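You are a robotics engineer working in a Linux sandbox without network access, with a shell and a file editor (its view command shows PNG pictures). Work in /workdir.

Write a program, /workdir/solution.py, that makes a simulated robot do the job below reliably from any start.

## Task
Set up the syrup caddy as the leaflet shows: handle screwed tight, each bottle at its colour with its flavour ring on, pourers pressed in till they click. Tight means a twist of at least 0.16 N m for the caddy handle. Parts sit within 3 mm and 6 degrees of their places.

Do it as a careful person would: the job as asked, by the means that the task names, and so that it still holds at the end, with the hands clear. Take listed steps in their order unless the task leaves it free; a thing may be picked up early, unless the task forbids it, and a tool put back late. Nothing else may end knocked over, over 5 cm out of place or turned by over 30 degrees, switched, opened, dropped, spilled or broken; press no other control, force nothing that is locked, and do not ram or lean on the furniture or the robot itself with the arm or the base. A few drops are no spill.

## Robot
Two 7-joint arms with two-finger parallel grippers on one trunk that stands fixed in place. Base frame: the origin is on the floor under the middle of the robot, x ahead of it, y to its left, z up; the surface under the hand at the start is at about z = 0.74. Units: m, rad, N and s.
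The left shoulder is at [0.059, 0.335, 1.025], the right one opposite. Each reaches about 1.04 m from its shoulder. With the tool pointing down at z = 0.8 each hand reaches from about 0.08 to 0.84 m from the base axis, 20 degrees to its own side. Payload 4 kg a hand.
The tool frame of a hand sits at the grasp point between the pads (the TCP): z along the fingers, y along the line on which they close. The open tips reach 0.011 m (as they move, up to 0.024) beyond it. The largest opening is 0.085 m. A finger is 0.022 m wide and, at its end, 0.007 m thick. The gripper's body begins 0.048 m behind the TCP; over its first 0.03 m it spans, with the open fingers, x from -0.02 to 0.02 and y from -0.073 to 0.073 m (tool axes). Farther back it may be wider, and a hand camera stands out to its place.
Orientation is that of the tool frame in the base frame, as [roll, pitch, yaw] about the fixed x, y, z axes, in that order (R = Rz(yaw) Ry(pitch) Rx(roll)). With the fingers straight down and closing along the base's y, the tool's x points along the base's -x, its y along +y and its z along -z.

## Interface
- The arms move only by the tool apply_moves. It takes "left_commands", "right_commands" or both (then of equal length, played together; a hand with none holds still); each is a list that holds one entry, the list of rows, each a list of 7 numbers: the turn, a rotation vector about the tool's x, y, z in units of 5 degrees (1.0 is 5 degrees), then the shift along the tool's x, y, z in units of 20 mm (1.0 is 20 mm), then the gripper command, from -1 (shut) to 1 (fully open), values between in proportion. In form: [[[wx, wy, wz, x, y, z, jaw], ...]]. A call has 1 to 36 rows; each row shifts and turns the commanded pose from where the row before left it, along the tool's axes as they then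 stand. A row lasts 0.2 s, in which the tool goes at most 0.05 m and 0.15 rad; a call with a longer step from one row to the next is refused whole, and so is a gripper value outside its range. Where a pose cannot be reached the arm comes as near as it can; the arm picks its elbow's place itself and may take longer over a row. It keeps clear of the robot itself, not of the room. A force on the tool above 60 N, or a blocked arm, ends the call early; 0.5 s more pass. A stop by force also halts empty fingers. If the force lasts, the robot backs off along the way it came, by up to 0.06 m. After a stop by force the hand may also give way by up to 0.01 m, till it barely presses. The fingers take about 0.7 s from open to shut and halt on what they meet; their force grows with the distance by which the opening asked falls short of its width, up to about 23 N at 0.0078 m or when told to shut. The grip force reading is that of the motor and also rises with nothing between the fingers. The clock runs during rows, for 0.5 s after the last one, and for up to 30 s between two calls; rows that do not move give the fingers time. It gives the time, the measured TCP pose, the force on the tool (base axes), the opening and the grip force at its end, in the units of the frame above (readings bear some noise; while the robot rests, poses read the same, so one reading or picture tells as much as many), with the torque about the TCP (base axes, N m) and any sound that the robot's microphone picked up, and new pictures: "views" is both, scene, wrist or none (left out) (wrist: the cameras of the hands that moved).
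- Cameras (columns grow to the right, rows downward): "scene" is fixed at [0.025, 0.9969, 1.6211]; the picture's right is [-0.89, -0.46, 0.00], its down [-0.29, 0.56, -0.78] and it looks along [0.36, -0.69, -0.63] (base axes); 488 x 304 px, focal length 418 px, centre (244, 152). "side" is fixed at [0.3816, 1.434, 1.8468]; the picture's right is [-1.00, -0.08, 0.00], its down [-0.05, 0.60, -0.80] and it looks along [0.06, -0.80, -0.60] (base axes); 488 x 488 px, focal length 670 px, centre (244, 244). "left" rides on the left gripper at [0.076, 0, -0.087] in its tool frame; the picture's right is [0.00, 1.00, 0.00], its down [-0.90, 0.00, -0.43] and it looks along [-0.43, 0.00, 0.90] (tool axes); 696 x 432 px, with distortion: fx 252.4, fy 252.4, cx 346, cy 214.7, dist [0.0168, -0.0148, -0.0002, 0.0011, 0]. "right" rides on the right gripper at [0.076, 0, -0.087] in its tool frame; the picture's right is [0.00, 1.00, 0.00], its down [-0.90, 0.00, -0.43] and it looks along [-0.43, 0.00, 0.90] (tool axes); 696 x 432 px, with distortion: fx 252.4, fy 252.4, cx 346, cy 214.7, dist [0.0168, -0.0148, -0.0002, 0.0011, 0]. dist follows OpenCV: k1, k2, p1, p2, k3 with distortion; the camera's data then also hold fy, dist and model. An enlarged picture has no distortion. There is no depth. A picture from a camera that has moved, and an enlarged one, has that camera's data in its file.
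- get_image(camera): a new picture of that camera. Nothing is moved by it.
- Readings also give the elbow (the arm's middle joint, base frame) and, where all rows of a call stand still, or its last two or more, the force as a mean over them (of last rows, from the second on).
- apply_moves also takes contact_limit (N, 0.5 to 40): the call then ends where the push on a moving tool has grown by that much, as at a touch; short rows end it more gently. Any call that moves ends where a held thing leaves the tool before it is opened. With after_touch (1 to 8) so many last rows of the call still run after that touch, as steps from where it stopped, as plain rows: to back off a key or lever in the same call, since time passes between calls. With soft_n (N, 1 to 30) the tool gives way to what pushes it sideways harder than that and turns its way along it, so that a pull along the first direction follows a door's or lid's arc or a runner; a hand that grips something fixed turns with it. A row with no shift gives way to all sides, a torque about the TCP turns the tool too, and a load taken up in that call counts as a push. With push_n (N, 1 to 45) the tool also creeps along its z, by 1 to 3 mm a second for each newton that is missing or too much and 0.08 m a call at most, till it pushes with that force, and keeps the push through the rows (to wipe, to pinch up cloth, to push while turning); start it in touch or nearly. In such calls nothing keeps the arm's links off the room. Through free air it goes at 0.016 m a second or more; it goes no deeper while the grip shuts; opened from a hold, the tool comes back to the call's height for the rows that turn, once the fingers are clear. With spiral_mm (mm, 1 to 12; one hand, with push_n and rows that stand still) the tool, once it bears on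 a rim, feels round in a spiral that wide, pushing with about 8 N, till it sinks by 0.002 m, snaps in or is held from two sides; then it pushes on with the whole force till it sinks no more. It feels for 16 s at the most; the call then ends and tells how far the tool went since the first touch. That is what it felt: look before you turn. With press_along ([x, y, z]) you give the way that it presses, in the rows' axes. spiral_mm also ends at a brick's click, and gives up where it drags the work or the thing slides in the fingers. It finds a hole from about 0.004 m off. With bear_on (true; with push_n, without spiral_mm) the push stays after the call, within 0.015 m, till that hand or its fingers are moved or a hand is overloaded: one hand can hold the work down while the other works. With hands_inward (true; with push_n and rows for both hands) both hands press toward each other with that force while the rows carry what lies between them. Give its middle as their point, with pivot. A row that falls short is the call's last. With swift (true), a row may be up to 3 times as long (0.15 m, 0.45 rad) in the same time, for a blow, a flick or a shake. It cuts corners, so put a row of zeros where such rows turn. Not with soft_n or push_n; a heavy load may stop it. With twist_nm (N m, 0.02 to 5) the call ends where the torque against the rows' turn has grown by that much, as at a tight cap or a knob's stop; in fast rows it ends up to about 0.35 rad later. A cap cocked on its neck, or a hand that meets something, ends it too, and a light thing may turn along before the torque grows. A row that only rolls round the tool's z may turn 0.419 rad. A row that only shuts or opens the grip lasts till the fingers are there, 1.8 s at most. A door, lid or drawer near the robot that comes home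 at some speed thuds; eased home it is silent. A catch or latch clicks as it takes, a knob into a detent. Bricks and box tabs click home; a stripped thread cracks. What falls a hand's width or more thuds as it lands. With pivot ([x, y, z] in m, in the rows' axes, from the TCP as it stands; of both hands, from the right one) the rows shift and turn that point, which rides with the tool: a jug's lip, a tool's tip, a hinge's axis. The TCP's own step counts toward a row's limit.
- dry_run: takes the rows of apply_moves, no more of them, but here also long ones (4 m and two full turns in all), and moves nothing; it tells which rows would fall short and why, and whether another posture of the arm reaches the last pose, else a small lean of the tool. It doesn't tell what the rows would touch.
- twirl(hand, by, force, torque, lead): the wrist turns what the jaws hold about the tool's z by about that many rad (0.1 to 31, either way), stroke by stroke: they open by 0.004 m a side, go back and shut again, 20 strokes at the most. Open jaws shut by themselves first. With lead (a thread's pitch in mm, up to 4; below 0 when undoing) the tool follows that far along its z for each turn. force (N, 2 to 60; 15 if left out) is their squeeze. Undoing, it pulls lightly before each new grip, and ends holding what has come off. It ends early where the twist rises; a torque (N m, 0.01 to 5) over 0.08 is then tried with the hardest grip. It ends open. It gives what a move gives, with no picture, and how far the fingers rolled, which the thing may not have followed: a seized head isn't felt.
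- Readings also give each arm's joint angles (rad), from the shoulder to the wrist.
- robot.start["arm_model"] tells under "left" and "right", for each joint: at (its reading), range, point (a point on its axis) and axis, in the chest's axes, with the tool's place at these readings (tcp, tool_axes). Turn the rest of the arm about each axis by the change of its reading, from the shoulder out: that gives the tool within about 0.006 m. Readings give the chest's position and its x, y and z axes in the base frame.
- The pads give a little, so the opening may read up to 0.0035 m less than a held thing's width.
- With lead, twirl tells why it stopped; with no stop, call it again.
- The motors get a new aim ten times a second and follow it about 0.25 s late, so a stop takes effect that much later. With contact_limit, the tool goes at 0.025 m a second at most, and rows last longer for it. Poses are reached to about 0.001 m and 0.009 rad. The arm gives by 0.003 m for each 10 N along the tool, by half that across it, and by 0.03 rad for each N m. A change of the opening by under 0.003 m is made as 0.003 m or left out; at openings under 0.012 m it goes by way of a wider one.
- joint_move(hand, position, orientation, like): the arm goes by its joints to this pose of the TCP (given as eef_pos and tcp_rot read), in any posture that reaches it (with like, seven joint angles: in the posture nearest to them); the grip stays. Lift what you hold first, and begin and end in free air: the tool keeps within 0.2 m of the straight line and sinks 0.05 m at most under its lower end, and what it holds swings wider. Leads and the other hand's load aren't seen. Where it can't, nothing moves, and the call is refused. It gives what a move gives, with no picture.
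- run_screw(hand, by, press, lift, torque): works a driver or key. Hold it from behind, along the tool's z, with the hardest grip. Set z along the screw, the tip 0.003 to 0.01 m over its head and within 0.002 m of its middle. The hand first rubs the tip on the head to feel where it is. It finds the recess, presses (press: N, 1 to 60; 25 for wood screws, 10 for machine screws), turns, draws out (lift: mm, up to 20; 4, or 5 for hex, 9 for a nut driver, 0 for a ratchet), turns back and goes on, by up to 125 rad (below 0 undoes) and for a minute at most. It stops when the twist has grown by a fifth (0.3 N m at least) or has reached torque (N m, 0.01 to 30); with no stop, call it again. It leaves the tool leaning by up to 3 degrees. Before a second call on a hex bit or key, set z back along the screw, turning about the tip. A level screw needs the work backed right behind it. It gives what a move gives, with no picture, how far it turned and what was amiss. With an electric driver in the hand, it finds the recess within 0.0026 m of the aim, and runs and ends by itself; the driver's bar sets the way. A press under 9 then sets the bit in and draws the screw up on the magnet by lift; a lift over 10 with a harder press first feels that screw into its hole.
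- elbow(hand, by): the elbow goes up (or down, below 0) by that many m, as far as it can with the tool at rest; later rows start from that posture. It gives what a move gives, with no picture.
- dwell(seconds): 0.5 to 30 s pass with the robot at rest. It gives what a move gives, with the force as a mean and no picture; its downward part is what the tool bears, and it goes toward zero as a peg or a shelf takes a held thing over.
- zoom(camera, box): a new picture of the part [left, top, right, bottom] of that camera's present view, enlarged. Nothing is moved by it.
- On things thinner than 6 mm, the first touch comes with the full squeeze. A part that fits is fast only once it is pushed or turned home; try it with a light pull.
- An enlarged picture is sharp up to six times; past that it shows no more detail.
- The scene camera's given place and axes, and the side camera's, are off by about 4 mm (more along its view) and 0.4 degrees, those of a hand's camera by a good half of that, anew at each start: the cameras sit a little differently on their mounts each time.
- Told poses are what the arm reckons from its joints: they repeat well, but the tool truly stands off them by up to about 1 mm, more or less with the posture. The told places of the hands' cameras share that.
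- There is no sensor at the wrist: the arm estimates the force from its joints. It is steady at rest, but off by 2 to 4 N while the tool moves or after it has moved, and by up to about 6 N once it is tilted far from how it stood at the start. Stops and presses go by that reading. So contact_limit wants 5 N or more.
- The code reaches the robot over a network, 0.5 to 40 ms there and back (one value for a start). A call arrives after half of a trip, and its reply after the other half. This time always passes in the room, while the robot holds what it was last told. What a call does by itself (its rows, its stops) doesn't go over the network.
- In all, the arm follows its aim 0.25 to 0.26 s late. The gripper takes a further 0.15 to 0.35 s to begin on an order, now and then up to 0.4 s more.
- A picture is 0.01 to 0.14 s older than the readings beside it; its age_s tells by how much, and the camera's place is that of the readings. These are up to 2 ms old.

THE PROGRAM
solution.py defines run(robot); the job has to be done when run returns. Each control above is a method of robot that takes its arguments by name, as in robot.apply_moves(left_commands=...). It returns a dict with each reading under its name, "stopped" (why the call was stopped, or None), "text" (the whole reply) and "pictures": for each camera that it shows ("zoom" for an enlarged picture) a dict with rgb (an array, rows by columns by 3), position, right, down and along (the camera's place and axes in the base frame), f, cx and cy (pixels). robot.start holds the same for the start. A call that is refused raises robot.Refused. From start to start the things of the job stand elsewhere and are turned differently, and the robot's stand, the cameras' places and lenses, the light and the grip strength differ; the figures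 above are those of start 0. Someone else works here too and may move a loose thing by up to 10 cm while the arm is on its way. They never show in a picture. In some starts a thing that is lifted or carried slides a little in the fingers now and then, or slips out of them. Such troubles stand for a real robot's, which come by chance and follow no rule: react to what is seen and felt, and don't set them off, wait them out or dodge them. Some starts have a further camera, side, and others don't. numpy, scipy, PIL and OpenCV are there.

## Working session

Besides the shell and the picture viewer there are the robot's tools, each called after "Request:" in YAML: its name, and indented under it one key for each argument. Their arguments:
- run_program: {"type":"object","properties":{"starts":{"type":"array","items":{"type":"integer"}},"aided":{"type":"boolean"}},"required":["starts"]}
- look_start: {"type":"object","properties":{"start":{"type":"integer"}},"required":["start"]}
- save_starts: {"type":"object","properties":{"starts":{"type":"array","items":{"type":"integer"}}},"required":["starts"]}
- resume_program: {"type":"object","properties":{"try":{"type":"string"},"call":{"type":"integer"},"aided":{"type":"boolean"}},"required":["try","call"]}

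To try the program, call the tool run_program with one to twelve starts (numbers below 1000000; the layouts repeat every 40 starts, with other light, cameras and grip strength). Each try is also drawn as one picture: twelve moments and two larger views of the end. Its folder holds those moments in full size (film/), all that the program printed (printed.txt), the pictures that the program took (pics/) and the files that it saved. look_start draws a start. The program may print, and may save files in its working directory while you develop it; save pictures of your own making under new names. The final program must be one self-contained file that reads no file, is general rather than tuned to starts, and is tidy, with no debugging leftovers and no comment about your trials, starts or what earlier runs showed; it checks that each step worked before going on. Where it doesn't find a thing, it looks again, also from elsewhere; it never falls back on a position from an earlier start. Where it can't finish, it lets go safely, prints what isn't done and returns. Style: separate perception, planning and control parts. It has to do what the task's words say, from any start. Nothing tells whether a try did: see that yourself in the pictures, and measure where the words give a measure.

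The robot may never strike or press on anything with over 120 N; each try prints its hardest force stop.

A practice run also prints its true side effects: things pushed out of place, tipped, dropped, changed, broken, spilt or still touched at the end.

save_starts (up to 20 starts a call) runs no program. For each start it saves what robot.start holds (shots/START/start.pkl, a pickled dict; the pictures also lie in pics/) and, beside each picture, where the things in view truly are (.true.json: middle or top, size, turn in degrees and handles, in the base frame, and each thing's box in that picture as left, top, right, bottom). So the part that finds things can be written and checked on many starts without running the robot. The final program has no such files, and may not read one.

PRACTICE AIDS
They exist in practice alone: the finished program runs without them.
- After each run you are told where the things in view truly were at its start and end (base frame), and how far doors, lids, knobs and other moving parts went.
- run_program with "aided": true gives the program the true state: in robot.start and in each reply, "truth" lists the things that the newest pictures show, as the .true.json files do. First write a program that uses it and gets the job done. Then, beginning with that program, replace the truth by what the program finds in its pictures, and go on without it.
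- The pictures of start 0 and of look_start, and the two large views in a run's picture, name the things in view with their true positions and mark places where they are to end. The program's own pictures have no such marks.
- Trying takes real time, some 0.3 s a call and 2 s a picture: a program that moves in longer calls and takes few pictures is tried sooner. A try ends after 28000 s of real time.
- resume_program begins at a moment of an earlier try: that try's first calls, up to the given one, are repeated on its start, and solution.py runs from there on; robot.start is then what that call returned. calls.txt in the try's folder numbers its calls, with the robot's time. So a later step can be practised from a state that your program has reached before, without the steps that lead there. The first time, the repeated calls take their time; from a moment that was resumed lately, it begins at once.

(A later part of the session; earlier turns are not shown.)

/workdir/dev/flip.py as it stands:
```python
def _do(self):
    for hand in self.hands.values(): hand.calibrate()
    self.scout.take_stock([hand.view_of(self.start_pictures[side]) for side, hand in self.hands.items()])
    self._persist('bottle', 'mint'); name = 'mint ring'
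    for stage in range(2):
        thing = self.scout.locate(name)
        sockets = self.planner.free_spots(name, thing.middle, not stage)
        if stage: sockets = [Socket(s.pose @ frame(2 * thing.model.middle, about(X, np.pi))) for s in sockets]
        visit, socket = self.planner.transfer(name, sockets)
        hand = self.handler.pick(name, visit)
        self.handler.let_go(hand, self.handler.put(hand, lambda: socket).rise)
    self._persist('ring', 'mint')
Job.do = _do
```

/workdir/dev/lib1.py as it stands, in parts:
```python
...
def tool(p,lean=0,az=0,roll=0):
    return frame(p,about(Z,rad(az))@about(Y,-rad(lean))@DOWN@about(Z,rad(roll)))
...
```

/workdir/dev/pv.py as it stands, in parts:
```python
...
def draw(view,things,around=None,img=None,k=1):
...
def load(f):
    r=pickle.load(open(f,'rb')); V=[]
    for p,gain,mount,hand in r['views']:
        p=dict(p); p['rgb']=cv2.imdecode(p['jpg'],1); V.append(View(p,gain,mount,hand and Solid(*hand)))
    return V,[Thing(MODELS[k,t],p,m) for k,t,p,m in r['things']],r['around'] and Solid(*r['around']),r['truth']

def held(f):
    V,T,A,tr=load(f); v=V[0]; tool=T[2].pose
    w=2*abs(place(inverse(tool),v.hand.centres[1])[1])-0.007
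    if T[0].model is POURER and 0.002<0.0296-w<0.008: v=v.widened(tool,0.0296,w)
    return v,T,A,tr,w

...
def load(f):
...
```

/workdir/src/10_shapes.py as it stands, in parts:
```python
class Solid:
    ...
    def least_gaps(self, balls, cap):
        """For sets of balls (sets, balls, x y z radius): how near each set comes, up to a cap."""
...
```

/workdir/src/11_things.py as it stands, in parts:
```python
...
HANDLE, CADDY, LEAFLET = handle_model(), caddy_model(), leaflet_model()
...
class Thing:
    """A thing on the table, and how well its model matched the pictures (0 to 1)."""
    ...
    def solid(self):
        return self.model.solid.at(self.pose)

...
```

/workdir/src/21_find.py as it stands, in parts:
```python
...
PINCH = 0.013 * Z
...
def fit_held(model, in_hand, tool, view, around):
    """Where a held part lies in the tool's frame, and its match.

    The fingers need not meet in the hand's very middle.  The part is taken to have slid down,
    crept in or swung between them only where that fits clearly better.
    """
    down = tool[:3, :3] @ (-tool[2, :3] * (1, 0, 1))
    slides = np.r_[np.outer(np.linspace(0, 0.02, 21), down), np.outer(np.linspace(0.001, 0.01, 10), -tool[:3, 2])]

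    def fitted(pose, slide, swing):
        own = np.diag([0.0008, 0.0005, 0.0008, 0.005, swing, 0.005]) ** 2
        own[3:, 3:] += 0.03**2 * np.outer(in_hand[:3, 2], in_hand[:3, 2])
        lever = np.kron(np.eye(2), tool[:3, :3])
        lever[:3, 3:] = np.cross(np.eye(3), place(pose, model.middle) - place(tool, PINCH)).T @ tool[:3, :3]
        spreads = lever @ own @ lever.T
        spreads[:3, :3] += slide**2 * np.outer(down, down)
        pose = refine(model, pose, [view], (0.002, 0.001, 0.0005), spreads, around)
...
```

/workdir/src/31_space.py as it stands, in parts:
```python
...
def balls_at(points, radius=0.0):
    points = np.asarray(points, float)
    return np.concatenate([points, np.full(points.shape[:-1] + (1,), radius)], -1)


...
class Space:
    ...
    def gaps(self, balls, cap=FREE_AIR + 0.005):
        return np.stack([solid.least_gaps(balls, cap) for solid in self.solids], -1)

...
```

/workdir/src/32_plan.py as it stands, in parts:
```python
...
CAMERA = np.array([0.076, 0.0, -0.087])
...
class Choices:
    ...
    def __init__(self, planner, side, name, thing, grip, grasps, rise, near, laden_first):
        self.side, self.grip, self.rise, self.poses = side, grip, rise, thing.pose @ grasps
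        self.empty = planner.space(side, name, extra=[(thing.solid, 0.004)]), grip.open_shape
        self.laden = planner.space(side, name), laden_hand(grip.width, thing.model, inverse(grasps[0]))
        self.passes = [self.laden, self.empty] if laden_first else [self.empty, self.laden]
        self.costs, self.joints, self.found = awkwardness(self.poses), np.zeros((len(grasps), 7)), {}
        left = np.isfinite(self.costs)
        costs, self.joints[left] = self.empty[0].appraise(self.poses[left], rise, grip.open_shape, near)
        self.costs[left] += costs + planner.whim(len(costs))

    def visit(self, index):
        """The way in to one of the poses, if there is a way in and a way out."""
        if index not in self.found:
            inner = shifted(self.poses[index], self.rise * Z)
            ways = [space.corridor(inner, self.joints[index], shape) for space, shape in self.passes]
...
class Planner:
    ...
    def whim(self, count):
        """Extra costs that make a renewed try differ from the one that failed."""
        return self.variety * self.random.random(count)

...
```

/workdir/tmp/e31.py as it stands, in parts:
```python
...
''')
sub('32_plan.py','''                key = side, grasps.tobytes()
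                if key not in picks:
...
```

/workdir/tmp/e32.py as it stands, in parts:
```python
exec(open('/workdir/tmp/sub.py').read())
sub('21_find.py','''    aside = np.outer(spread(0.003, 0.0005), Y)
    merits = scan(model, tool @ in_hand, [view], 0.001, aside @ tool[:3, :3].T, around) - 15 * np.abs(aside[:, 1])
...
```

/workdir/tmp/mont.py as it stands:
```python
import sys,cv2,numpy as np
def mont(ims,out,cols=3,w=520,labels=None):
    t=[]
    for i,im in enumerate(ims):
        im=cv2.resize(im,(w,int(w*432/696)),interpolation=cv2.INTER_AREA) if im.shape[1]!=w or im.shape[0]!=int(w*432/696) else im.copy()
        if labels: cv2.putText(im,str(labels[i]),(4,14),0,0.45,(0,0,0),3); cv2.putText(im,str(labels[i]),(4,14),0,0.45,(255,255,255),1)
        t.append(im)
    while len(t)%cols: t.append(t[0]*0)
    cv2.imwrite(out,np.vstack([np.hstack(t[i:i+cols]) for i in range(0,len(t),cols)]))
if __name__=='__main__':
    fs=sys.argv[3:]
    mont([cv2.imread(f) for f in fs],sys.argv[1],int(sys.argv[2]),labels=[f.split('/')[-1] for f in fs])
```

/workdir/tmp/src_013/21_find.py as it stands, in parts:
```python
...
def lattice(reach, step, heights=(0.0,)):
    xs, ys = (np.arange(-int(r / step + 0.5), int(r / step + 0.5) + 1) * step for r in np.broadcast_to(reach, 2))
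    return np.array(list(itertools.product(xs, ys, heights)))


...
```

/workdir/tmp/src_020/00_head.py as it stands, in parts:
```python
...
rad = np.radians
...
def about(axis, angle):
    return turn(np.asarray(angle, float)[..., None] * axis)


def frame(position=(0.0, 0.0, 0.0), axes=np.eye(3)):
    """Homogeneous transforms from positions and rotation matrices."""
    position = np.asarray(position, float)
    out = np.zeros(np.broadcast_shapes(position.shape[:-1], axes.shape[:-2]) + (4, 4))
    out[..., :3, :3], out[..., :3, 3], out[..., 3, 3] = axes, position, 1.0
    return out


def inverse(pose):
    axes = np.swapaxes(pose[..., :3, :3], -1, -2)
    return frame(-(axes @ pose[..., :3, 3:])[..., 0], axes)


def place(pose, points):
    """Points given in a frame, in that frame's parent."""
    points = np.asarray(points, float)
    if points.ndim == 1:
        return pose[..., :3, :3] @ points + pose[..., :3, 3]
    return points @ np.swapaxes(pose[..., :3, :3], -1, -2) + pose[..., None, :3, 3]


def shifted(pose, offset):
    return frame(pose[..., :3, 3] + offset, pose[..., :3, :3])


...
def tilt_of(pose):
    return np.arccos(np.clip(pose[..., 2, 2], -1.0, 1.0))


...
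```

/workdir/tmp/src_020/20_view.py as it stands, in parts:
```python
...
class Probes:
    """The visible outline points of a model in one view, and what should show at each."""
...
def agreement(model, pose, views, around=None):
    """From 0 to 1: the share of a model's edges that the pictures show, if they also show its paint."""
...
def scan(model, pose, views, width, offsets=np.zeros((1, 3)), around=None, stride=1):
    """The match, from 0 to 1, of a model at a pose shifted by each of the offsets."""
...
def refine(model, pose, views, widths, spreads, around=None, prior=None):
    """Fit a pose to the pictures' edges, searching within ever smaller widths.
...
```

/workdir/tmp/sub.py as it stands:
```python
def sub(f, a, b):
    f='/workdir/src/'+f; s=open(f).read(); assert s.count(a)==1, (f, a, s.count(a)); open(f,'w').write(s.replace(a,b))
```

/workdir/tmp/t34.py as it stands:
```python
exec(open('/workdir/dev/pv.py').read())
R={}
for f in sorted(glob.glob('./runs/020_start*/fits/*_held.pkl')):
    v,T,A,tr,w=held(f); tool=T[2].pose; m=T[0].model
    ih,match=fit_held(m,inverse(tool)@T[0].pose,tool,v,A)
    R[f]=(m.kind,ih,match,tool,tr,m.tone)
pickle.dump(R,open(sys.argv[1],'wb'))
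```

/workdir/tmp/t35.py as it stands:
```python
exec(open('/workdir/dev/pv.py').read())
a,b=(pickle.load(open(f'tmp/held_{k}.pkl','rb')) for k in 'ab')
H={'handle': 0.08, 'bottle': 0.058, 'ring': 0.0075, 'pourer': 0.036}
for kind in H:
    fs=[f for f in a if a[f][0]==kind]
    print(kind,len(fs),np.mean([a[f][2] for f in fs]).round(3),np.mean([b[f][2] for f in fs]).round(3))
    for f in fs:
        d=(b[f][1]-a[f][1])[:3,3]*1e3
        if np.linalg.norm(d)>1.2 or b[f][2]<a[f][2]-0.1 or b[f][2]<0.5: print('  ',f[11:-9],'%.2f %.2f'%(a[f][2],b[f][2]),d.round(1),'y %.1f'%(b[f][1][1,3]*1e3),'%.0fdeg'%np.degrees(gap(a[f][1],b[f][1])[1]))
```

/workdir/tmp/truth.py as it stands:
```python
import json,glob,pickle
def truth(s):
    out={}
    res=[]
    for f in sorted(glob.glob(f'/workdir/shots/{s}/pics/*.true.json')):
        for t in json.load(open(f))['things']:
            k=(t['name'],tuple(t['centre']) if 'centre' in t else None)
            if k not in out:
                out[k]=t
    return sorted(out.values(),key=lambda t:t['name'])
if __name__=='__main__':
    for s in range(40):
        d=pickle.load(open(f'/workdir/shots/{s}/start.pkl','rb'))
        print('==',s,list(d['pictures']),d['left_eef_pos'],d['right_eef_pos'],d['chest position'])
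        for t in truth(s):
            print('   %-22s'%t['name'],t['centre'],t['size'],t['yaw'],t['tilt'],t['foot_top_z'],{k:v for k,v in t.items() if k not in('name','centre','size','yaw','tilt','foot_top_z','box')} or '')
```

```bash
cd /workdir; export OMP_NUM_THREADS=1 OPENBLAS_NUM_THREADS=1; grep -n "#\(9[5-9]\|10[0-9]\) " runs/020_start13/log.txt | cut -c1-180; cat > tmp/e33.py <<'EOF'
exec(open('/workdir/tmp/sub.py').read())
sub('21_find.py','''    """Where a held part lies in the tool's frame, and its match.
''','''    """Where a held part lies in the tool's frame, and its match, which is 0 if other things hide it.
''')
sub('21_find.py','''    down = tool[:3, :3] @ (-tool[2, :3] * (1, 0, 1))
''','''    shown, whole = (Probes(model, tool @ in_hand, view, hiding).weight.sum() for hiding in (around, None))
    if shown < 0.5 * whole:
        return in_hand, 0.0
    down = tool[:3, :3] @ (-tool[2, :3] * (1, 0, 1))
''')
sub('32_plan.py','''        self.costs[left] += costs + planner.whim(len(costs))
''','''        self.costs[left] += costs + planner.whim(len(costs))
        left = np.isfinite(self.costs)
        eyes = place(shifted(self.poses[left], rise * Z), CAMERA)
        sights = balls_at(np.linspace(eyes, thing.middle + laden_first * rise * Z, 12, axis=1))
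        self.costs[left] += 0.8 * (self.laden[0].gaps(sights).min(1) < 0.003)
''')
EOF
python3 tmp/e33.py; dev/build.sh dev/flip.py; awk 'length>120 {print FILENAME": "FNR": "$0}' src/*.py; python3 - <<'EOF'
exec(open('/workdir/dev/pv.py').read())
e=np.zeros((0,3)); s=balls_at(np.linspace(e,np.ones(3),12,axis=1)); print(s.shape)
print(HANDLE.solid.least_gaps(s,0.02).shape)
print(np.stack([HANDLE.solid.least_gaps(s,0.02)]*2,-1).min(1).shape)
EOF
```

```text
86: 389.7 #96     = fit_held bottle/min m0.82 [0.5526 0.1543 0.8742] t0 h-40 ERR[-0.4  0.3  0.2] t0 y-43 d[-0.4 -0.6 -0.2] 0.2deg 
87: 389.7 #97     = followed caddy/lab m0.91 [0.5296 0.0992 0.7634] t0 h-0 ERR[-0.4 -0.8  1.4] t0 y0 d[-0.4  0.5  0.4] 
88: 391.9 #98     . apply l {'contact_limit': 9} [0.5373 0.1393 0.918 ] F [3.5, -0.1, -0.2] Tz 0.09 w 0.0239 27.6 
89: 391.9 #99     = fit_held bottle/min m0.51 [0.5368 0.1387 0.8574] t1 h-40 ERR[-0.2 -0.3 -1.6] t1 y-43 d[1.7 0.2 1.4] 1.0deg 
90: 391.9 #100    = followed caddy/lab m0.93 [0.5296 0.0989 0.7636] t0 h-0 ERR[-0.4 -1.1  1.6] t0 y0 d[-0.1 -0.3  0.2] 
91: 393.6 #101    . apply l {'contact_limit': 7} [0.5376 0.1376 0.9096] F [0.8, -0.5, -1.0] Tz 0.12 w 0.0239 27.3 
92: 394.4 #102    . apply l {'contact_limit': 7} [0.5376 0.1394 0.9099] F [0.5, -1.0, -1.8] Tz 0.07 w 0.0239 28.0 
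93: 395.1 #103    . apply l {'contact_limit': 7} [0.5385 0.1384 0.9102] F [0.9, -0.8, -1.7] Tz 0.08 w 0.0239 28.0 
94: 399.7 #104    . apply l {'contact_limit': 7} [0.5383 0.139  0.8777] F [0.6, -0.7, 0.1] Tz 0.31 w 0.0239 28.0 stopped in row 20 (left hand): touch
95: 399.7 #104    = _lower -2.4 mm 
96: 402.1 #107   = followed bottle/min m0.45 [0.5372 0.142  0.8195] t0 h-0 ERR[0.2 1.  1.5] t0 y-43 d[0.5 3.  0. ] 
97: 402.1 #107   = _shows_seated False 
98: 402.1 #107  > _advance =================== bottle mint
2350 solution.py
(0, 12, 4)
(0,)
(0,)
```

Request:
run_program:
  starts: [6]
  aided: true

```text
start 6: the program ran to its end; ended at 368 s after 181 calls; force stops 0; side effects: none; picture: runs/026_start6/film.png
truly, at the start (base frame, m): grape syrup bottle middle [0.667, 0.227, 0.809], turned -84.0 degrees; grape flavour ring middle [0.476, -0.291, 0.747], turned 115.0 degrees; mint syrup bottle middle [0.51, 0.296, 0.809], turned -56.0 degrees; mint flavour ring middle [0.603, -0.412, 0.758], turned -90.0 degrees; lemon syrup bottle middle [0.663, 0.317, 0.809], turned -89.0 degrees; lemon flavour ring middle [0.604, -0.25, 0.758], turned -90.0 degrees; cherry syrup bottle middle [0.521, 0.187, 0.809], turned -175.0 degrees; cherry flavour ring middle [0.584, -0.324, 0.758], turned -102.0 degrees; caddy handle middle [0.607, 0.25, 0.831], turned -89.0 degrees; pourer middle [0.681, -0.251, 0.788], turned -90.0 degrees; pourer middle [0.681, -0.305, 0.788], turned -90.0 degrees; pourer middle [0.705, -0.351, 0.787], turned 8.0 degrees; pourer middle [0.621, -0.474, 0.776], turned -22.0 degrees; syrup caddy middle [0.58, -0.05, 0.762], turned -90.0 degrees; bottle board middle [0.607, 0.25, 0.752], turned -89.0 degrees; syrup caddy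 leaflet middle [0.842, -0.063, 0.873], turned -90.0 degrees
truly, at the end (base frame, m): grape syrup bottle middle [0.667, 0.227, 0.809], turned -84.0 degrees; grape flavour ring middle [0.476, -0.291, 0.747], turned 115.0 degrees; mint syrup bottle middle [0.587, -0.01, 0.818], turned -48.0 degrees; mint flavour ring middle [0.587, -0.011, 0.85], turned -76.0 degrees; lemon syrup bottle middle [0.663, 0.317, 0.809], turned -89.0 degrees; lemon flavour ring middle [0.604, -0.25, 0.758], turned -90.0 degrees; cherry syrup bottle middle [0.521, 0.187, 0.809], turned -175.0 degrees; cherry flavour ring middle [0.584, -0.324, 0.758], turned -102.0 degrees; caddy handle middle [0.607, 0.25, 0.831], turned -89.0 degrees; pourer middle [0.681, -0.251, 0.788], turned -90.0 degrees; pourer middle [0.681, -0.305, 0.788], turned -90.0 degrees; pourer middle [0.705, -0.351, 0.787], turned 8.0 degrees; pourer middle [0.621, -0.474, 0.776], turned -22.0 degrees; cocktail napkin middle [0.405, 0.598, 0.755], its own corners [[0.382, 0.62, 0.744], [0.371, 0.72, 0.741], [0.394, 0.536, 0.773], [0.487, 0.552, 0.74]], 32% lying open; pourer board middle [0.626, -0.332, 0.754], turned -90.0 degrees; bottle board middle [0.607, 0.25, 0.752], turned -89.0 degrees
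Not done: caddy handle, lemon bottle, grape bottle, cherry bottle, lemon ring, grape ring, cherry ring, mint pourer, lemon pourer, grape pourer, cherry pourer
```

```bash
cd /workdir; sed -n '58,200p' runs/026_start6/log.txt | grep -v "\. apply" | cut -c1-170
```

```text
 157.9 #57     = _lower -1.0 mm 
 160.6 #60    = followed bottle/min m0.80 [ 0.5875 -0.0109  0.8186] t0 h0 ERR[ 1.5 -0.9  0.6] t0 y42 d[-0.7 -0.2 -0. ] 
 160.6 #60    = _shows_seated True 
 185.5 #66   = _close_look mint ring ring/min m0.95 [ 0.603  -0.4133  0.7592] t0 h-2 ERR[ 0.  -1.3  1.2] t0 y0 
 185.5 #66   = transfer right h0.009 at [ 0.597 -0.404  0.779] lean 30 cam-0.5 out [0.    0.    0.035] -> TABLE [ 0.44  -0.043  0.76 ] (1.8s)
 185.5 #66   > pick mint ring
 191.2 #69    = followed ring/min m0.95 [ 0.6038 -0.4146  0.7591] t0 h-2 ERR[ 0.8 -2.6  1.1] t0 y0 d[ 0.8 -1.3 -0.1] 
 197.2 #74    = fit_held ring/min m0.86 [ 0.6039 -0.4156  0.7942] t0 h-3 ERR[ 0.9 -2.6  0.2] t0 y-1 d[-0.4 -0.5  0.5] 0.5deg 
 197.2 #74   > put 
 197.2 #74    = placing right h0.009 at [ 0.44  -0.071  0.771] lean 59 cam+0.9 out [0.    0.    0.022] 
 197.2 #74    = route 3 legs 
 197.2 #74    REFUSED joint_move {'hand': 'right', 'position': [0.5157460101846064, -0.2508782174790948, 0.849514282576235], 'like': [0.07473028241215089, 0.4579996748632
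 197.2 #74    !! TROUBLE in travel joint_move was refused: it found no way there; nothing moved
 200.2 #75    REFUSED joint_move {'hand': 'right', 'position': [0.5157460101846064, -0.2508782174790948, 0.849514282576235], 'like': [0.07473028241215089, 0.4579996748632
 200.2 #75    !! TROUBLE in travel joint_move was refused: it found no way there; nothing moved
 207.5 #80    = fit_held ring/min m0.89 [ 0.4402 -0.0507  0.7823] t90 h-90 ERR[ 0.2 -0.7 -1.7] t90 y-89 d[-0.   0.2 -0.4] 0.2deg 
 208.5 #82    = fit_held ring/min m0.87 [ 0.4406 -0.0513  0.775 ] t90 h-90 ERR[-0.4 -1.3 -2. ] t90 y-89 d[ 0.2  0.3 -0. ] 0.2deg 
 213.8 #87    = _lower -2.0 mm 
 217.0 #90   = route 2 legs 
 227.1 #95   = _close_look mint ring ring/min m0.92 [ 0.4433 -0.0509  0.7622] t90 h-90 ERR[-0.7 -0.9  1.2] t90 y-90 
 227.1 #95   = transfer left h0.006 at [ 0.443 -0.031  0.773] lean 60 cam+0.9 out [0.    0.    0.045] -> TABLE [ 0.44  -0.051  0.755] (1.4s)
 227.1 #95   > pick mint ring
 233.5 #97    = route 3 legs 
 242.6 #101   = followed ring/min m0.77 [ 0.4461 -0.0503  0.7621] t90 h-90 ERR[ 2.1 -0.3  1.1] t90 y-90 d[ 2.9  0.6 -0. ] 
 249.1 #106   = fit_held ring/min m0.87 [ 0.4482 -0.0511  0.8071] t89 h-90 ERR[ 2.2 -0.1  1.1] t90 y269 d[-0.4 -1.5  0.7] 1.0deg 
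 249.1 #106  > put 
 249.1 #106   = placing left h0.006 at [ 0.429 -0.049  0.768] lean 31 cam-0.5 out [0.    0.    0.022] 
 249.1 #106   = route 2 legs 
 252.0 #107   REFUSED joint_move {'hand': 'left', 'position': [0.4287851452475861, -0.04917744392183928, 0.7901674152000877], 'like': [1.0498360616611708, 0.7456605735174
 252.0 #107   !! TROUBLE in travel joint_move was refused: it found no way there; nothing moved
 252.0 #107   REFUSED joint_move {'hand': 'left', 'position': [0.4436701522814006, -0.04948686105349598, 0.8305339456993026], 'like': [0.8479180308305854, 0.5928302867587
 252.0 #107   !! TROUBLE in travel joint_move was refused: it found no way there; nothing moved
 255.4 #109   REFUSED joint_move {'hand': 'left', 'position': [0.4287851452475861, -0.04917744392183928, 0.7901674152000877], 'like': [1.0498360616611708, 0.7456605735174
 255.4 #109   !! TROUBLE in travel joint_move was refused: it found no way there; nothing moved
 258.7 #112   = fit_held ring/min m0.88 [ 0.4402 -0.0491  0.7689] t179 h170 ERR[-0.8  0.9 -0.1] t179 y125 d[-0.   1.8  0.5] 0.4deg 
 259.7 #114   = fit_held ring/min m0.87 [ 0.4412 -0.0507  0.7616] t180 h7 ERR[ 0.2  0.3 -0.4] t179 y124 d[-0.1 -0.4  0.6] 0.4deg 
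 263.3 #117   = _lower -1.0 mm 
 265.4 #119  > _advance =================== ring mint
 271.9 #124   = _close_look mint ring ring/min m0.93 [ 0.4423 -0.0512  0.7464] t180 h178 ERR[ 1.3 -0.2 -0.6] t180 y124 
 271.9 #124   = transfer NONE 
 271.9 #124   = transfer NONE 
 271.9 #124   = transfer left h0.006 at [ 0.432 -0.051  0.766] lean 30 cam-0.5 out [0.    0.    0.035] -> TABLE [ 0.44  -0.163  0.76 ] (1.2s)
 271.9 #124   > pick mint ring
 277.6 #127    = followed ring/min m0.92 [ 0.4425 -0.051   0.7462] t180 h180 ERR[ 1.5 -0.  -0.8] t180 y124 d[ 0.2  0.2 -0.2] 
 282.9 #131    = fit_held ring/min m0.90 [ 0.4423 -0.0513  0.7812] t180 h-153 ERR[ 1.3 -0.3 -1.8] t180 y124 d[-0.   0.2  0.5] 0.2deg 
 282.9 #131   > put 
 282.9 #131    = placing left h0.006 at [ 0.44  -0.151  0.772] lean 60 cam+0.9 out [0.    0.    0.022] 
 282.9 #131    = route 2 legs 
 284.9 #132    REFUSED joint_move {'hand': 'left', 'position': [0.43997544480594264, -0.15056906536584708, 0.7936354901000777], 'like': [0.514267169363483, 0.992896986157
 284.9 #132    !! TROUBLE in travel joint_move was refused: it found no way there; nothing moved
 288.8 #133    REFUSED joint_move {'hand': 'left', 'position': [0.43997544480594264, -0.15056906536584708, 0.7936354901000777], 'like': [0.514267169363483, 0.992896986157
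 288.8 #133    !! TROUBLE in travel joint_move was refused: it found no way there; nothing moved
 292.6 #136    = fit_held ring/min m0.84 [ 0.4415 -0.1706  0.7823] t90 h-90 ERR[ 1.5 -1.6 -1.7] t90 y269 d[-0.5 -1.2 -0. ] 1.2deg 
 293.6 #138    = fit_held ring/min m0.86 [ 0.4399 -0.171   0.7742] t90 h-90 ERR[ 1.9 -1.  -1.8] t90 y269 d[-0.1  0.  -0.2] 0.1deg 
 296.9 #140    = _lower -1.8 mm 
 299.1 #142  > _advance =================== ring mint
 300.2 #143   = route 2 legs 
 313.1 #148   = _close_look mint ring ring/min m0.94 [ 0.4382 -0.1693  0.7595] t90 h-90 ERR[ 1.2 -0.3 -1.5] t90 y270 
 313.1 #148   = transfer right h0.009 at [ 0.438 -0.183  0.771] lean 45 cam+0.7 out [0.    0.    0.045] -> caddy [ 0.588 -0.011  0.843] 
 313.1 #148   > pick mint ring
 321.2 #152    = followed ring/min m0.47 [ 0.4366 -0.1682  0.7595] t90 h-90 ERR[-0.4  0.8 -1.5] t90 y270 d[-1.6  1.1 -0. ] 
 327.8 #157    = fit_held ring/min m0.85 [ 0.4363 -0.1678  0.7965] t96 h-90 ERR[ 0.3  1.2 -9.5] t90 y-90 d[-5.7 -0.   5.5] 6.2deg 
 327.8 #157   > put 
 327.8 #157    = placing right h0.009 at [0.575 0.006 0.861] lean 52 cam-0.8 out [0.    0.    0.055] 
 327.8 #157    = route 2 legs 
 337.0 #160    = fit_held ring/min m0.70 [ 0.5888 -0.0114  0.9055] t7 h-50 ERR[ 6.8 -8.4  0.5] t6 y8 d[-1.1 -0.   0.6] 6.8deg 
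 337.0 #161    = followed caddy/lab m0.90 [ 0.5811 -0.0531  0.7629] t0 h0 ERR[ 1.1 -3.1  0.9] t0 y0 d[-0.1 -2.3  0.1] 
 338.2 #163    = fit_held ring/min m0.74 [ 0.5893 -0.0111  0.8997] t1 h-50 ERR[ 8.3 -6.1 -0.3] t1 y8 d[-0.1  2.  -0.2] 0.5deg 
 338.2 #164    = followed caddy/lab m0.92 [ 0.5811 -0.0528  0.7629] t0 h0 ERR[ 1.1 -2.8  0.9] t0 y0 d[ 0.1  0.3 -0. ] 
 343.2 #167    = _lower 30.8 mm 
 359.1 #169    = _lower 1.1 mm 
 361.7 #172   = followed ring/min m0.88 [ 0.589  -0.0139  0.8509] t0 h0 ERR[ 2.  -2.9  0.9] t1 y14 d[ 0.8 -1.3  0.1] 
 361.7 #172   = _shows_seated True 
 361.7 #172  > make_safe 
 361.7 #172   > set_down 
 364.1 #173   > set_down 
 367.5 #174  END MB 258 cpu 45 wall 492
```

```bash
cd /workdir; export OMP_NUM_THREADS=1 OPENBLAS_NUM_THREADS=1; cat > tmp/t32.py <<'EOF'
exec(open('/workdir/dev/pv.py').read())
ims=[]
for k in (0,1):
  for n in ['152_followed','157_held','160_held']:
    V,T,A,tr=load(f'./runs/026_start6/fits/{n}.pkl')
    ims.append(cv2.resize(draw(V[0],[(T[k].model,T[k].pose)],A),None,fx=0.75,fy=0.75,interpolation=cv2.INTER_AREA))
cv2.imwrite('tmp/m.png',np.vstack([np.hstack(ims[:3]),np.hstack(ims[3:])]))
EOF
python3 tmp/t32.py; grep "#15[0-9] " runs/026_start6/log.txt | cut -c1-170
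```

```text
 321.2 #152    = followed ring/min m0.47 [ 0.4366 -0.1682  0.7595] t90 h-90 ERR[-0.4  0.8 -1.5] t90 y270 d[-1.6  1.1 -0. ] 
 324.5 #154    . apply r {'contact_limit': 7} [ 0.437  -0.1812  0.7713] F [-2.4, 2.2, -0.3] Tz -0.3 w 0.0536 0.1 
 327.8 #157    = fit_held ring/min m0.85 [ 0.4363 -0.1678  0.7965] t96 h-90 ERR[ 0.3  1.2 -9.5] t90 y-90 d[-5.7 -0.   5.5] 6.2deg 
 327.8 #157   > put 
 327.8 #157    = placing right h0.009 at [0.575 0.006 0.861] lean 52 cam-0.8 out [0.    0.    0.055] 
 327.8 #157    = route 2 legs 
```

View /workdir/tmp/m.png

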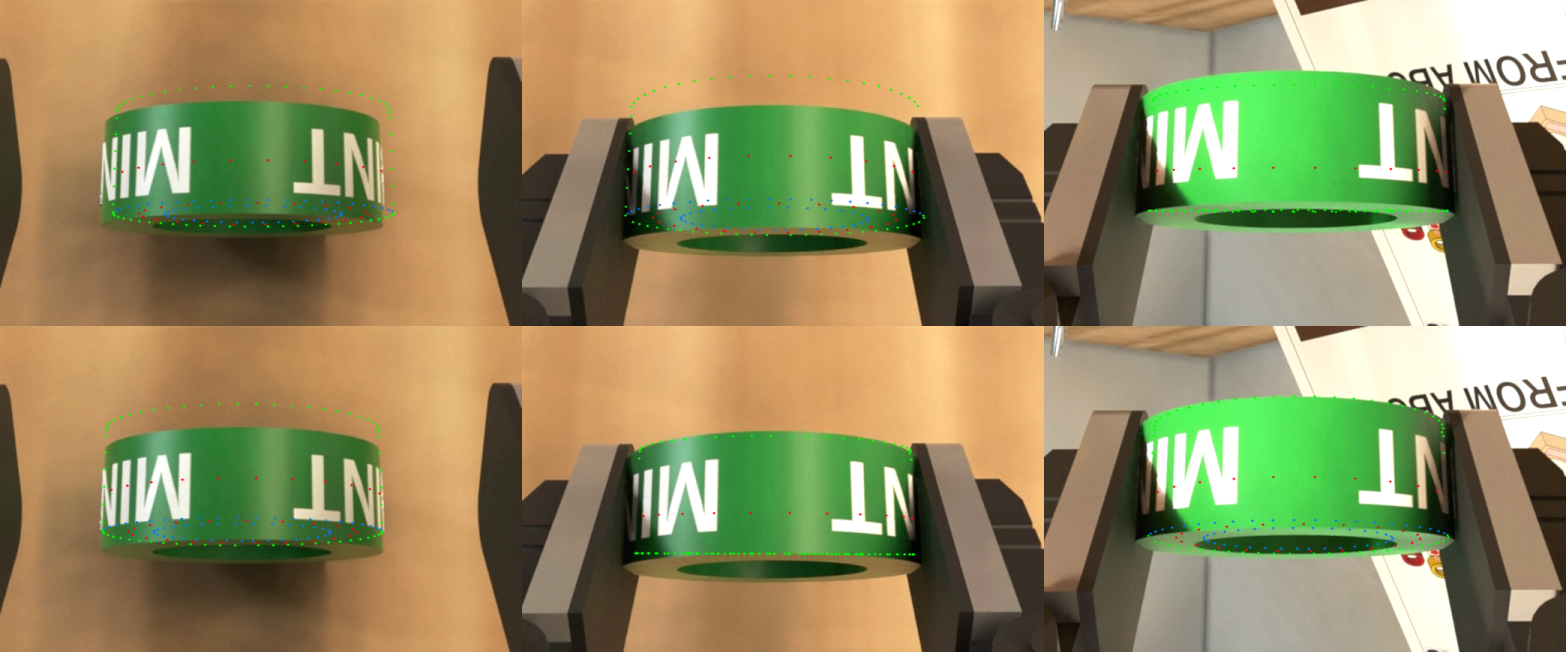

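```bash
cd /workdir; export OMP_NUM_THREADS=1 OPENBLAS_NUM_THREADS=1; cp tmp/held_b.pkl tmp/held_a.pkl; cat > tmp/e34.py <<'EOF'
exec(open('/workdir/tmp/sub.py').read())
sub('21_find.py','''    slides = np.r_[np.outer(np.linspace(0, 0.02, 21), down), np.outer(np.linspace(0.001, 0.01, 10), -tool[:3, 2])]
''','''    slides = np.r_[np.outer(np.arange(1, 21) / 1000, down), np.outer(np.arange(1, 11) / 1000, -tool[:3, 2]),
                   lattice((0.004, 0.002), 0.001)[:, :2] @ tool[:3, ::2].T]
''')
sub('21_find.py','''tool[:3, ::2].T]''','''tool[:3, [0, 2]].T]''')
EOF
python3 tmp/e34.py; python3 - <<'EOF'
exec(open('/workdir/dev/pv.py').read())
for f in sorted(glob.glob('./runs/026_start6/fits/*_held.pkl')):
    v,T,A,tr,w=held(f); tool=T[2].pose; m=T[0].model
    if m.kind!='ring': continue
    ih,match=fit_held(m,inverse(tool)@T[0].pose,tool,v,A); new=Thing(m,tool@ih,match)
    tt=[t for t in tr if t['name']==m.tone+' flavour ring'][0]
    print(f[-12:-9],'%.2f %.2f'%(T[1].match,match),((T[1].middle-tt['centre'])*1e3).round(1),((new.middle-tt['centre'])*1e3).round(1),np.degrees(tilt_of(new.pose)).round(),tt['tilt'])
EOF
time python3 tmp/t34.py tmp/held_b.pkl; python3 tmp/t35.py
```

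```text
074 0.86 0.84 [ 0.9 -2.6  0.2] [ 0.9 -2.6  0.2] 0.0 0
080 0.89 0.87 [ 0.2 -0.7 -1.7] [ 0.1 -0.8 -1.7] 90.0 90
082 0.87 0.86 [-0.4 -1.3 -2. ] [-0.3 -1.3 -2. ] 90.0 90
106 0.87 0.84 [ 2.2 -0.1  1.1] [ 1.5 -0.6  0.1] 89.0 90
112 0.88 0.87 [-0.8  0.9 -0.1] [-0.8  0.9 -0.1] 179.0 179
114 0.87 0.88 [ 0.2  0.3 -0.4] [ 0.   0.4 -0.3] 180.0 179
131 0.90 0.90 [ 1.3 -0.3 -1.8] [ 1.3 -0.3 -1.8] 180.0 180
136 0.84 0.81 [ 1.5 -1.6 -1.7] [ 1.  -1.7 -1.9] 90.0 90
138 0.86 0.86 [ 1.9 -1.  -1.8] [ 1.9 -1.  -1.7] 90.0 90
157 0.85 0.85 [ 0.3  1.2 -9.5] [ 0.3  1.2 -9.4] 96.0 90
160 0.70 0.77 [ 6.8 -8.4  0.5] [ 5.3 -6.   0.7] 6.0 6
163 0.74 0.88 [ 8.3 -6.1 -0.3] [ 5.2 -5.9  0.1] 1.0 1
handle 36 0.69 0.688
   start10/fits/040 0.75 0.70 [-0.3 -0.   1.9] y 0.7 1deg
   start5/fits/041 0.80 0.79 [-0.3  0.   1.7] y -0.3 1deg
   start7/fits/048 0.75 0.72 [-0.4  0.   2. ] y 0.6 1deg
bottle 155 0.772 0.736
   start10/fits/095 0.54 0.00 [-0.   0.3 -0.5] y -0.0 0deg
   start12/fits/098 0.75 0.78 [-0.3  0.1 -1.5] y -1.3 1deg
   start13/fits/099 0.55 0.00 [28.1 -0.3  4.8] y 0.1 16deg
   start14/fits/096 0.49 0.00 [-0.3  0.  -0.7] y 1.7 0deg
   start15/fits/103 0.51 0.00 [-0.2 -0.1 -0.2] y 0.9 0deg
   start16/fits/097 0.54 0.58 [ 2.3 -0.1  1.2] y 0.1 3deg
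   start18/fits/121 0.53 0.00 [-0.3  0.1 -0.5] y 0.8 0deg
   start18/fits/214 0.66 0.72 [-2.4 -0.1  1.4] y -0.1 4deg
   start20/fits/109 0.66 0.00 [-0.3 -0.  -0.2] y -0.3 0deg
   start3/fits/097 0.48 0.00 [-9.8  0.2  0.2] y 0.9 5deg
   start3/fits/105 0.18 0.00 [ 0.2 -0.   0.2] y 0.7 0deg
   start3/fits/115 0.47 0.00 [-0.3 -1.9 -0. ] y 0.7 0deg
   start3/fits/204 0.82 0.76 [ 0.6 -0.1 -3.2] y 0.8 0deg
   start5/fits/098 0.65 0.00 [-0.5 -0.3 -0.2] y -0.4 0deg
   start7/fits/129 0.58 0.00 [-0.2 -0.1 -0.2] y -0.7 0deg
ring 155 0.89 0.892
   start18/fits/326 0.77 0.89 [ 2.4 -0.4 -2.9] y 0.1 1deg
   start18/fits/329 0.81 0.91 [ 1.4 -0.4 -1.9] y 0.0 0deg
   start4/fits/277 0.42 0.47 [ 1.4  0.1 -2.7] y -0.9 2deg
   start4/fits/280 0.47 0.48 [ 0.3 -0.  -0.7] y -0.9 1deg
   start4/fits/288 0.44 0.44 [0. 0. 0.] y -0.9 0deg
   start4/fits/296 0.45 0.52 [ 1.3 -0.1 -2.8] y -0.7 4deg
   start4/fits/306 0.62 0.59 [-0.9  0.1  1.2] y -0.6 1deg
   start4/fits/309 0.44 0.44 [0. 0. 0.] y -0.7 0deg
   start4/fits/311 0.47 0.47 [0. 0. 0.] y -0.9 0deg
pourer 167 0.799 0.801
   start10/fits/467 0.82 0.86 [-2.7 -0.1  2.9] y -0.1 3deg
   start12/fits/505 0.80 0.88 [-1.2 -0.1  1. ] y -0.5 2deg
   start12/fits/551 0.64 0.70 [-0.8 -0.2  2.9] y 1.6 2deg
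   start12/fits/554 0.71 0.75 [-0.8 -0.2  2.3] y 1.2 3deg
   start13/fits/424 0.83 0.79 [ 0.4  0.  -1.8] y -0.1 4deg
   start15/fits/461 0.71 0.81 [-2.7  0.3  2.4] y -0.1 2deg
   start16/fits/494 0.40 0.40 [0. 0. 0.] y -1.1 0deg
   start16/fits/497 0.63 0.61 [-1.1 -0.1 -1.3] y -1.9 2deg
real	4m21.228s
user	3m18.394s
sys	1m4.083s
```

```bash
cd /workdir; export OMP_NUM_THREADS=1 OPENBLAS_NUM_THREADS=1; cat > tmp/t37.py <<'EOF'
exec(open('/workdir/dev/pv.py').read())
v,T,A,tr,w=held('./runs/026_start6/fits/157_held.pkl'); tool=T[2].pose; m=T[0].model
ih=inverse(tool)@T[0].pose
print(ih.round(4)); print('down',-tool[2,:3])
xs=np.arange(-8,9)*1e-3; zs=np.arange(-8,11,2)*1e-3
for ang in (0,-6,6):
  print(ang)
  pose=tool@frame(PINCH,about(Y,rad(ang)))@frame(-PINCH)@ih
  for z in zs:
    print('%3d'%(z*1e3),' '.join('%3d'%(100*s) for s in scan(m,pose,[v],0.001,np.c_[xs,0*xs,0*xs+z]@tool[:3,:3].T,A)))
for nm,p in (('wrong',T[1].pose),('right',refine(m,shifted(T[0].pose,-0.003*tool[:3,0]),[v],(0.002,0.001,0.0005),(0.001,0.001,0.001,0.02,0.02,0.02),A))):
    print(nm,agreement(m,p,[v],A),scan(m,p,[v],0.0007,around=A),((inverse(tool)@p-ih)[:3,3]*1e3).round(1))
cv2.imwrite('tmp/m.png',draw(v,[(m,p)],A))
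EOF
python3 tmp/t37.py
```

```text
[[-0.7018  0.0149 -0.7122  0.0065]
 [ 0.0212  0.9998 -0.     -0.    ]
 [ 0.7121 -0.0151 -0.702   0.0228]
 [ 0.      0.      0.      1.    ]]
down [-0.7033  0.0011  0.7109]
0
 -8   2   5   5   2   6   8  13  19  32  34  24  36  41  34  31  35  37
 -6   6   3   4   8  10  15  21  35  35  32  41  38  32  35  40  35  25
 -4   3   9  10  12  16  25  37  38  39  40  31  33  38  40  32  24  21
 -2  12  12  15  19  31  41  44  40  34  30  35  39  35  29  24  25  23
  0  13  17  22  37  48  47  38  29  33  37  36  29  26  25  28  25  21
  2  18  25  43  55  45  32  32  36  38  31  25  25  26  30  25  21  20
  4  30  50  55  37  30  35  38  35  26  24  24  27  30  23  20  20  21
  6  54  49  31  32  37  37  30  23  22  24  28  30  21  19  20  21  26
  8  42  31  36  37  33  25  20  23  26  30  28  19  18  19  21  26  29
 10  35  38  35  28  21  19  25  28  30  26  18  18  19  22  27  29  26
-6
 -8   5   2   6   8   9  12  22  33  25  18  21  24  27  35  42  40  28
 -6   5   9  10  11  13  26  31  23  20  23  26  32  43  44  34  26  30
 -4  12  12  13  17  28  29  24  22  24  29  39  44  39  29  31  35  25
 -2  13  15  20  28  30  25  24  26  36  42  40  30  29  37  36  23  16
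  0  16  21  28  32  27  26  34  42  41  32  25  33  39  33  20  16  17
  2  21  30  32  28  31  42  44  36  26  28  37  38  28  17  17  19  23
  4  32  32  30  39  44  40  28  25  33  38  35  22  16  17  20  24  25
  6  33  36  43  42  32  23  29  36  37  30  18  16  17  20  23  25  25
  8  44  43  36  23  24  33  36  33  25  16  16  18  20  23  25  25  21
 10  40  28  22  28  35  34  29  21  16  17  19  20  22  24  25  21  19
6
 -8   1   1   1   4   5   3   6  20  39  44  28  18  30  45  27   9   1
 -6   1   2   5   4   4  13  32  43  34  20  28  42  39  17   5   3   9
 -4   5   6   4  10  25  39  37  19  27  39  45  25   9   3   6  15  18
 -2   5   8  21  36  40  22  20  39  47  35  14   4   3  11  18  19  17
  0  18  33  40  30  11  33  52  46  21   7   1   5  14  19  19  17  15
  2  39  35  12  18  47  59  34  12   3   1   8  17  19  19  18  14  10
  4  18   6  31  59  53  21   7   2   4  13  18  19  19  18  14  10  11
  6  14  45  63  38  11   2   2   8  17  19  19  19  17  13  10  11  13
  8  58  56  23   3   0   3  12  17  18  18  18  17  12  10  12  13  12
 10  43  14   0   0   7  14  17  17  17  18  16  11  10  11  13  12  11
wrong 0.8480693434339636 [0.6179] [-5.7 -0.   5.5]
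right 0.8208249768731061 [0.4724] [-3.7  0.3 -0.3]
```

View /workdir/tmp/m.png

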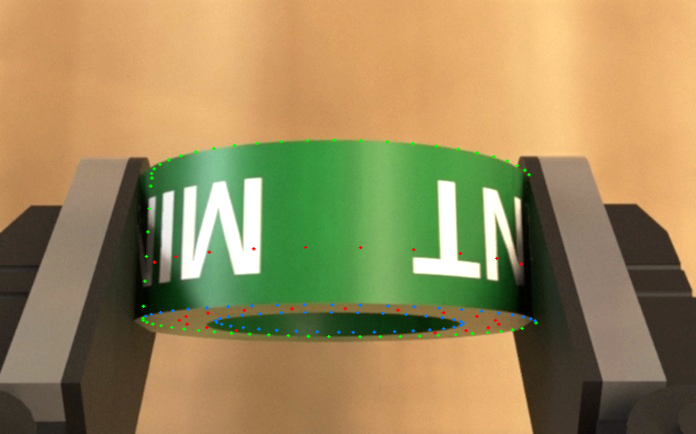

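```bash
cd /workdir; cat > tmp/e35.py <<'EOF'
exec(open('/workdir/tmp/sub.py').read())
sub('21_find.py','''    slides = np.r_[np.outer(np.arange(1, 21) / 1000, down), np.outer(np.arange(1, 11) / 1000, -tool[:3, 2]),
                   lattice((0.004, 0.002), 0.001)[:, :2] @ tool[:3, [0, 2]].T]
''','''    slides = np.r_[np.outer(np.linspace(0, 0.02, 21), down), np.outer(np.linspace(0.001, 0.01, 10), -tool[:3, 2])]
''')
EOF
python3 tmp/e35.py; dev/build.sh; cp -r src tmp/src_027
```

```text
2337 solution.py
```

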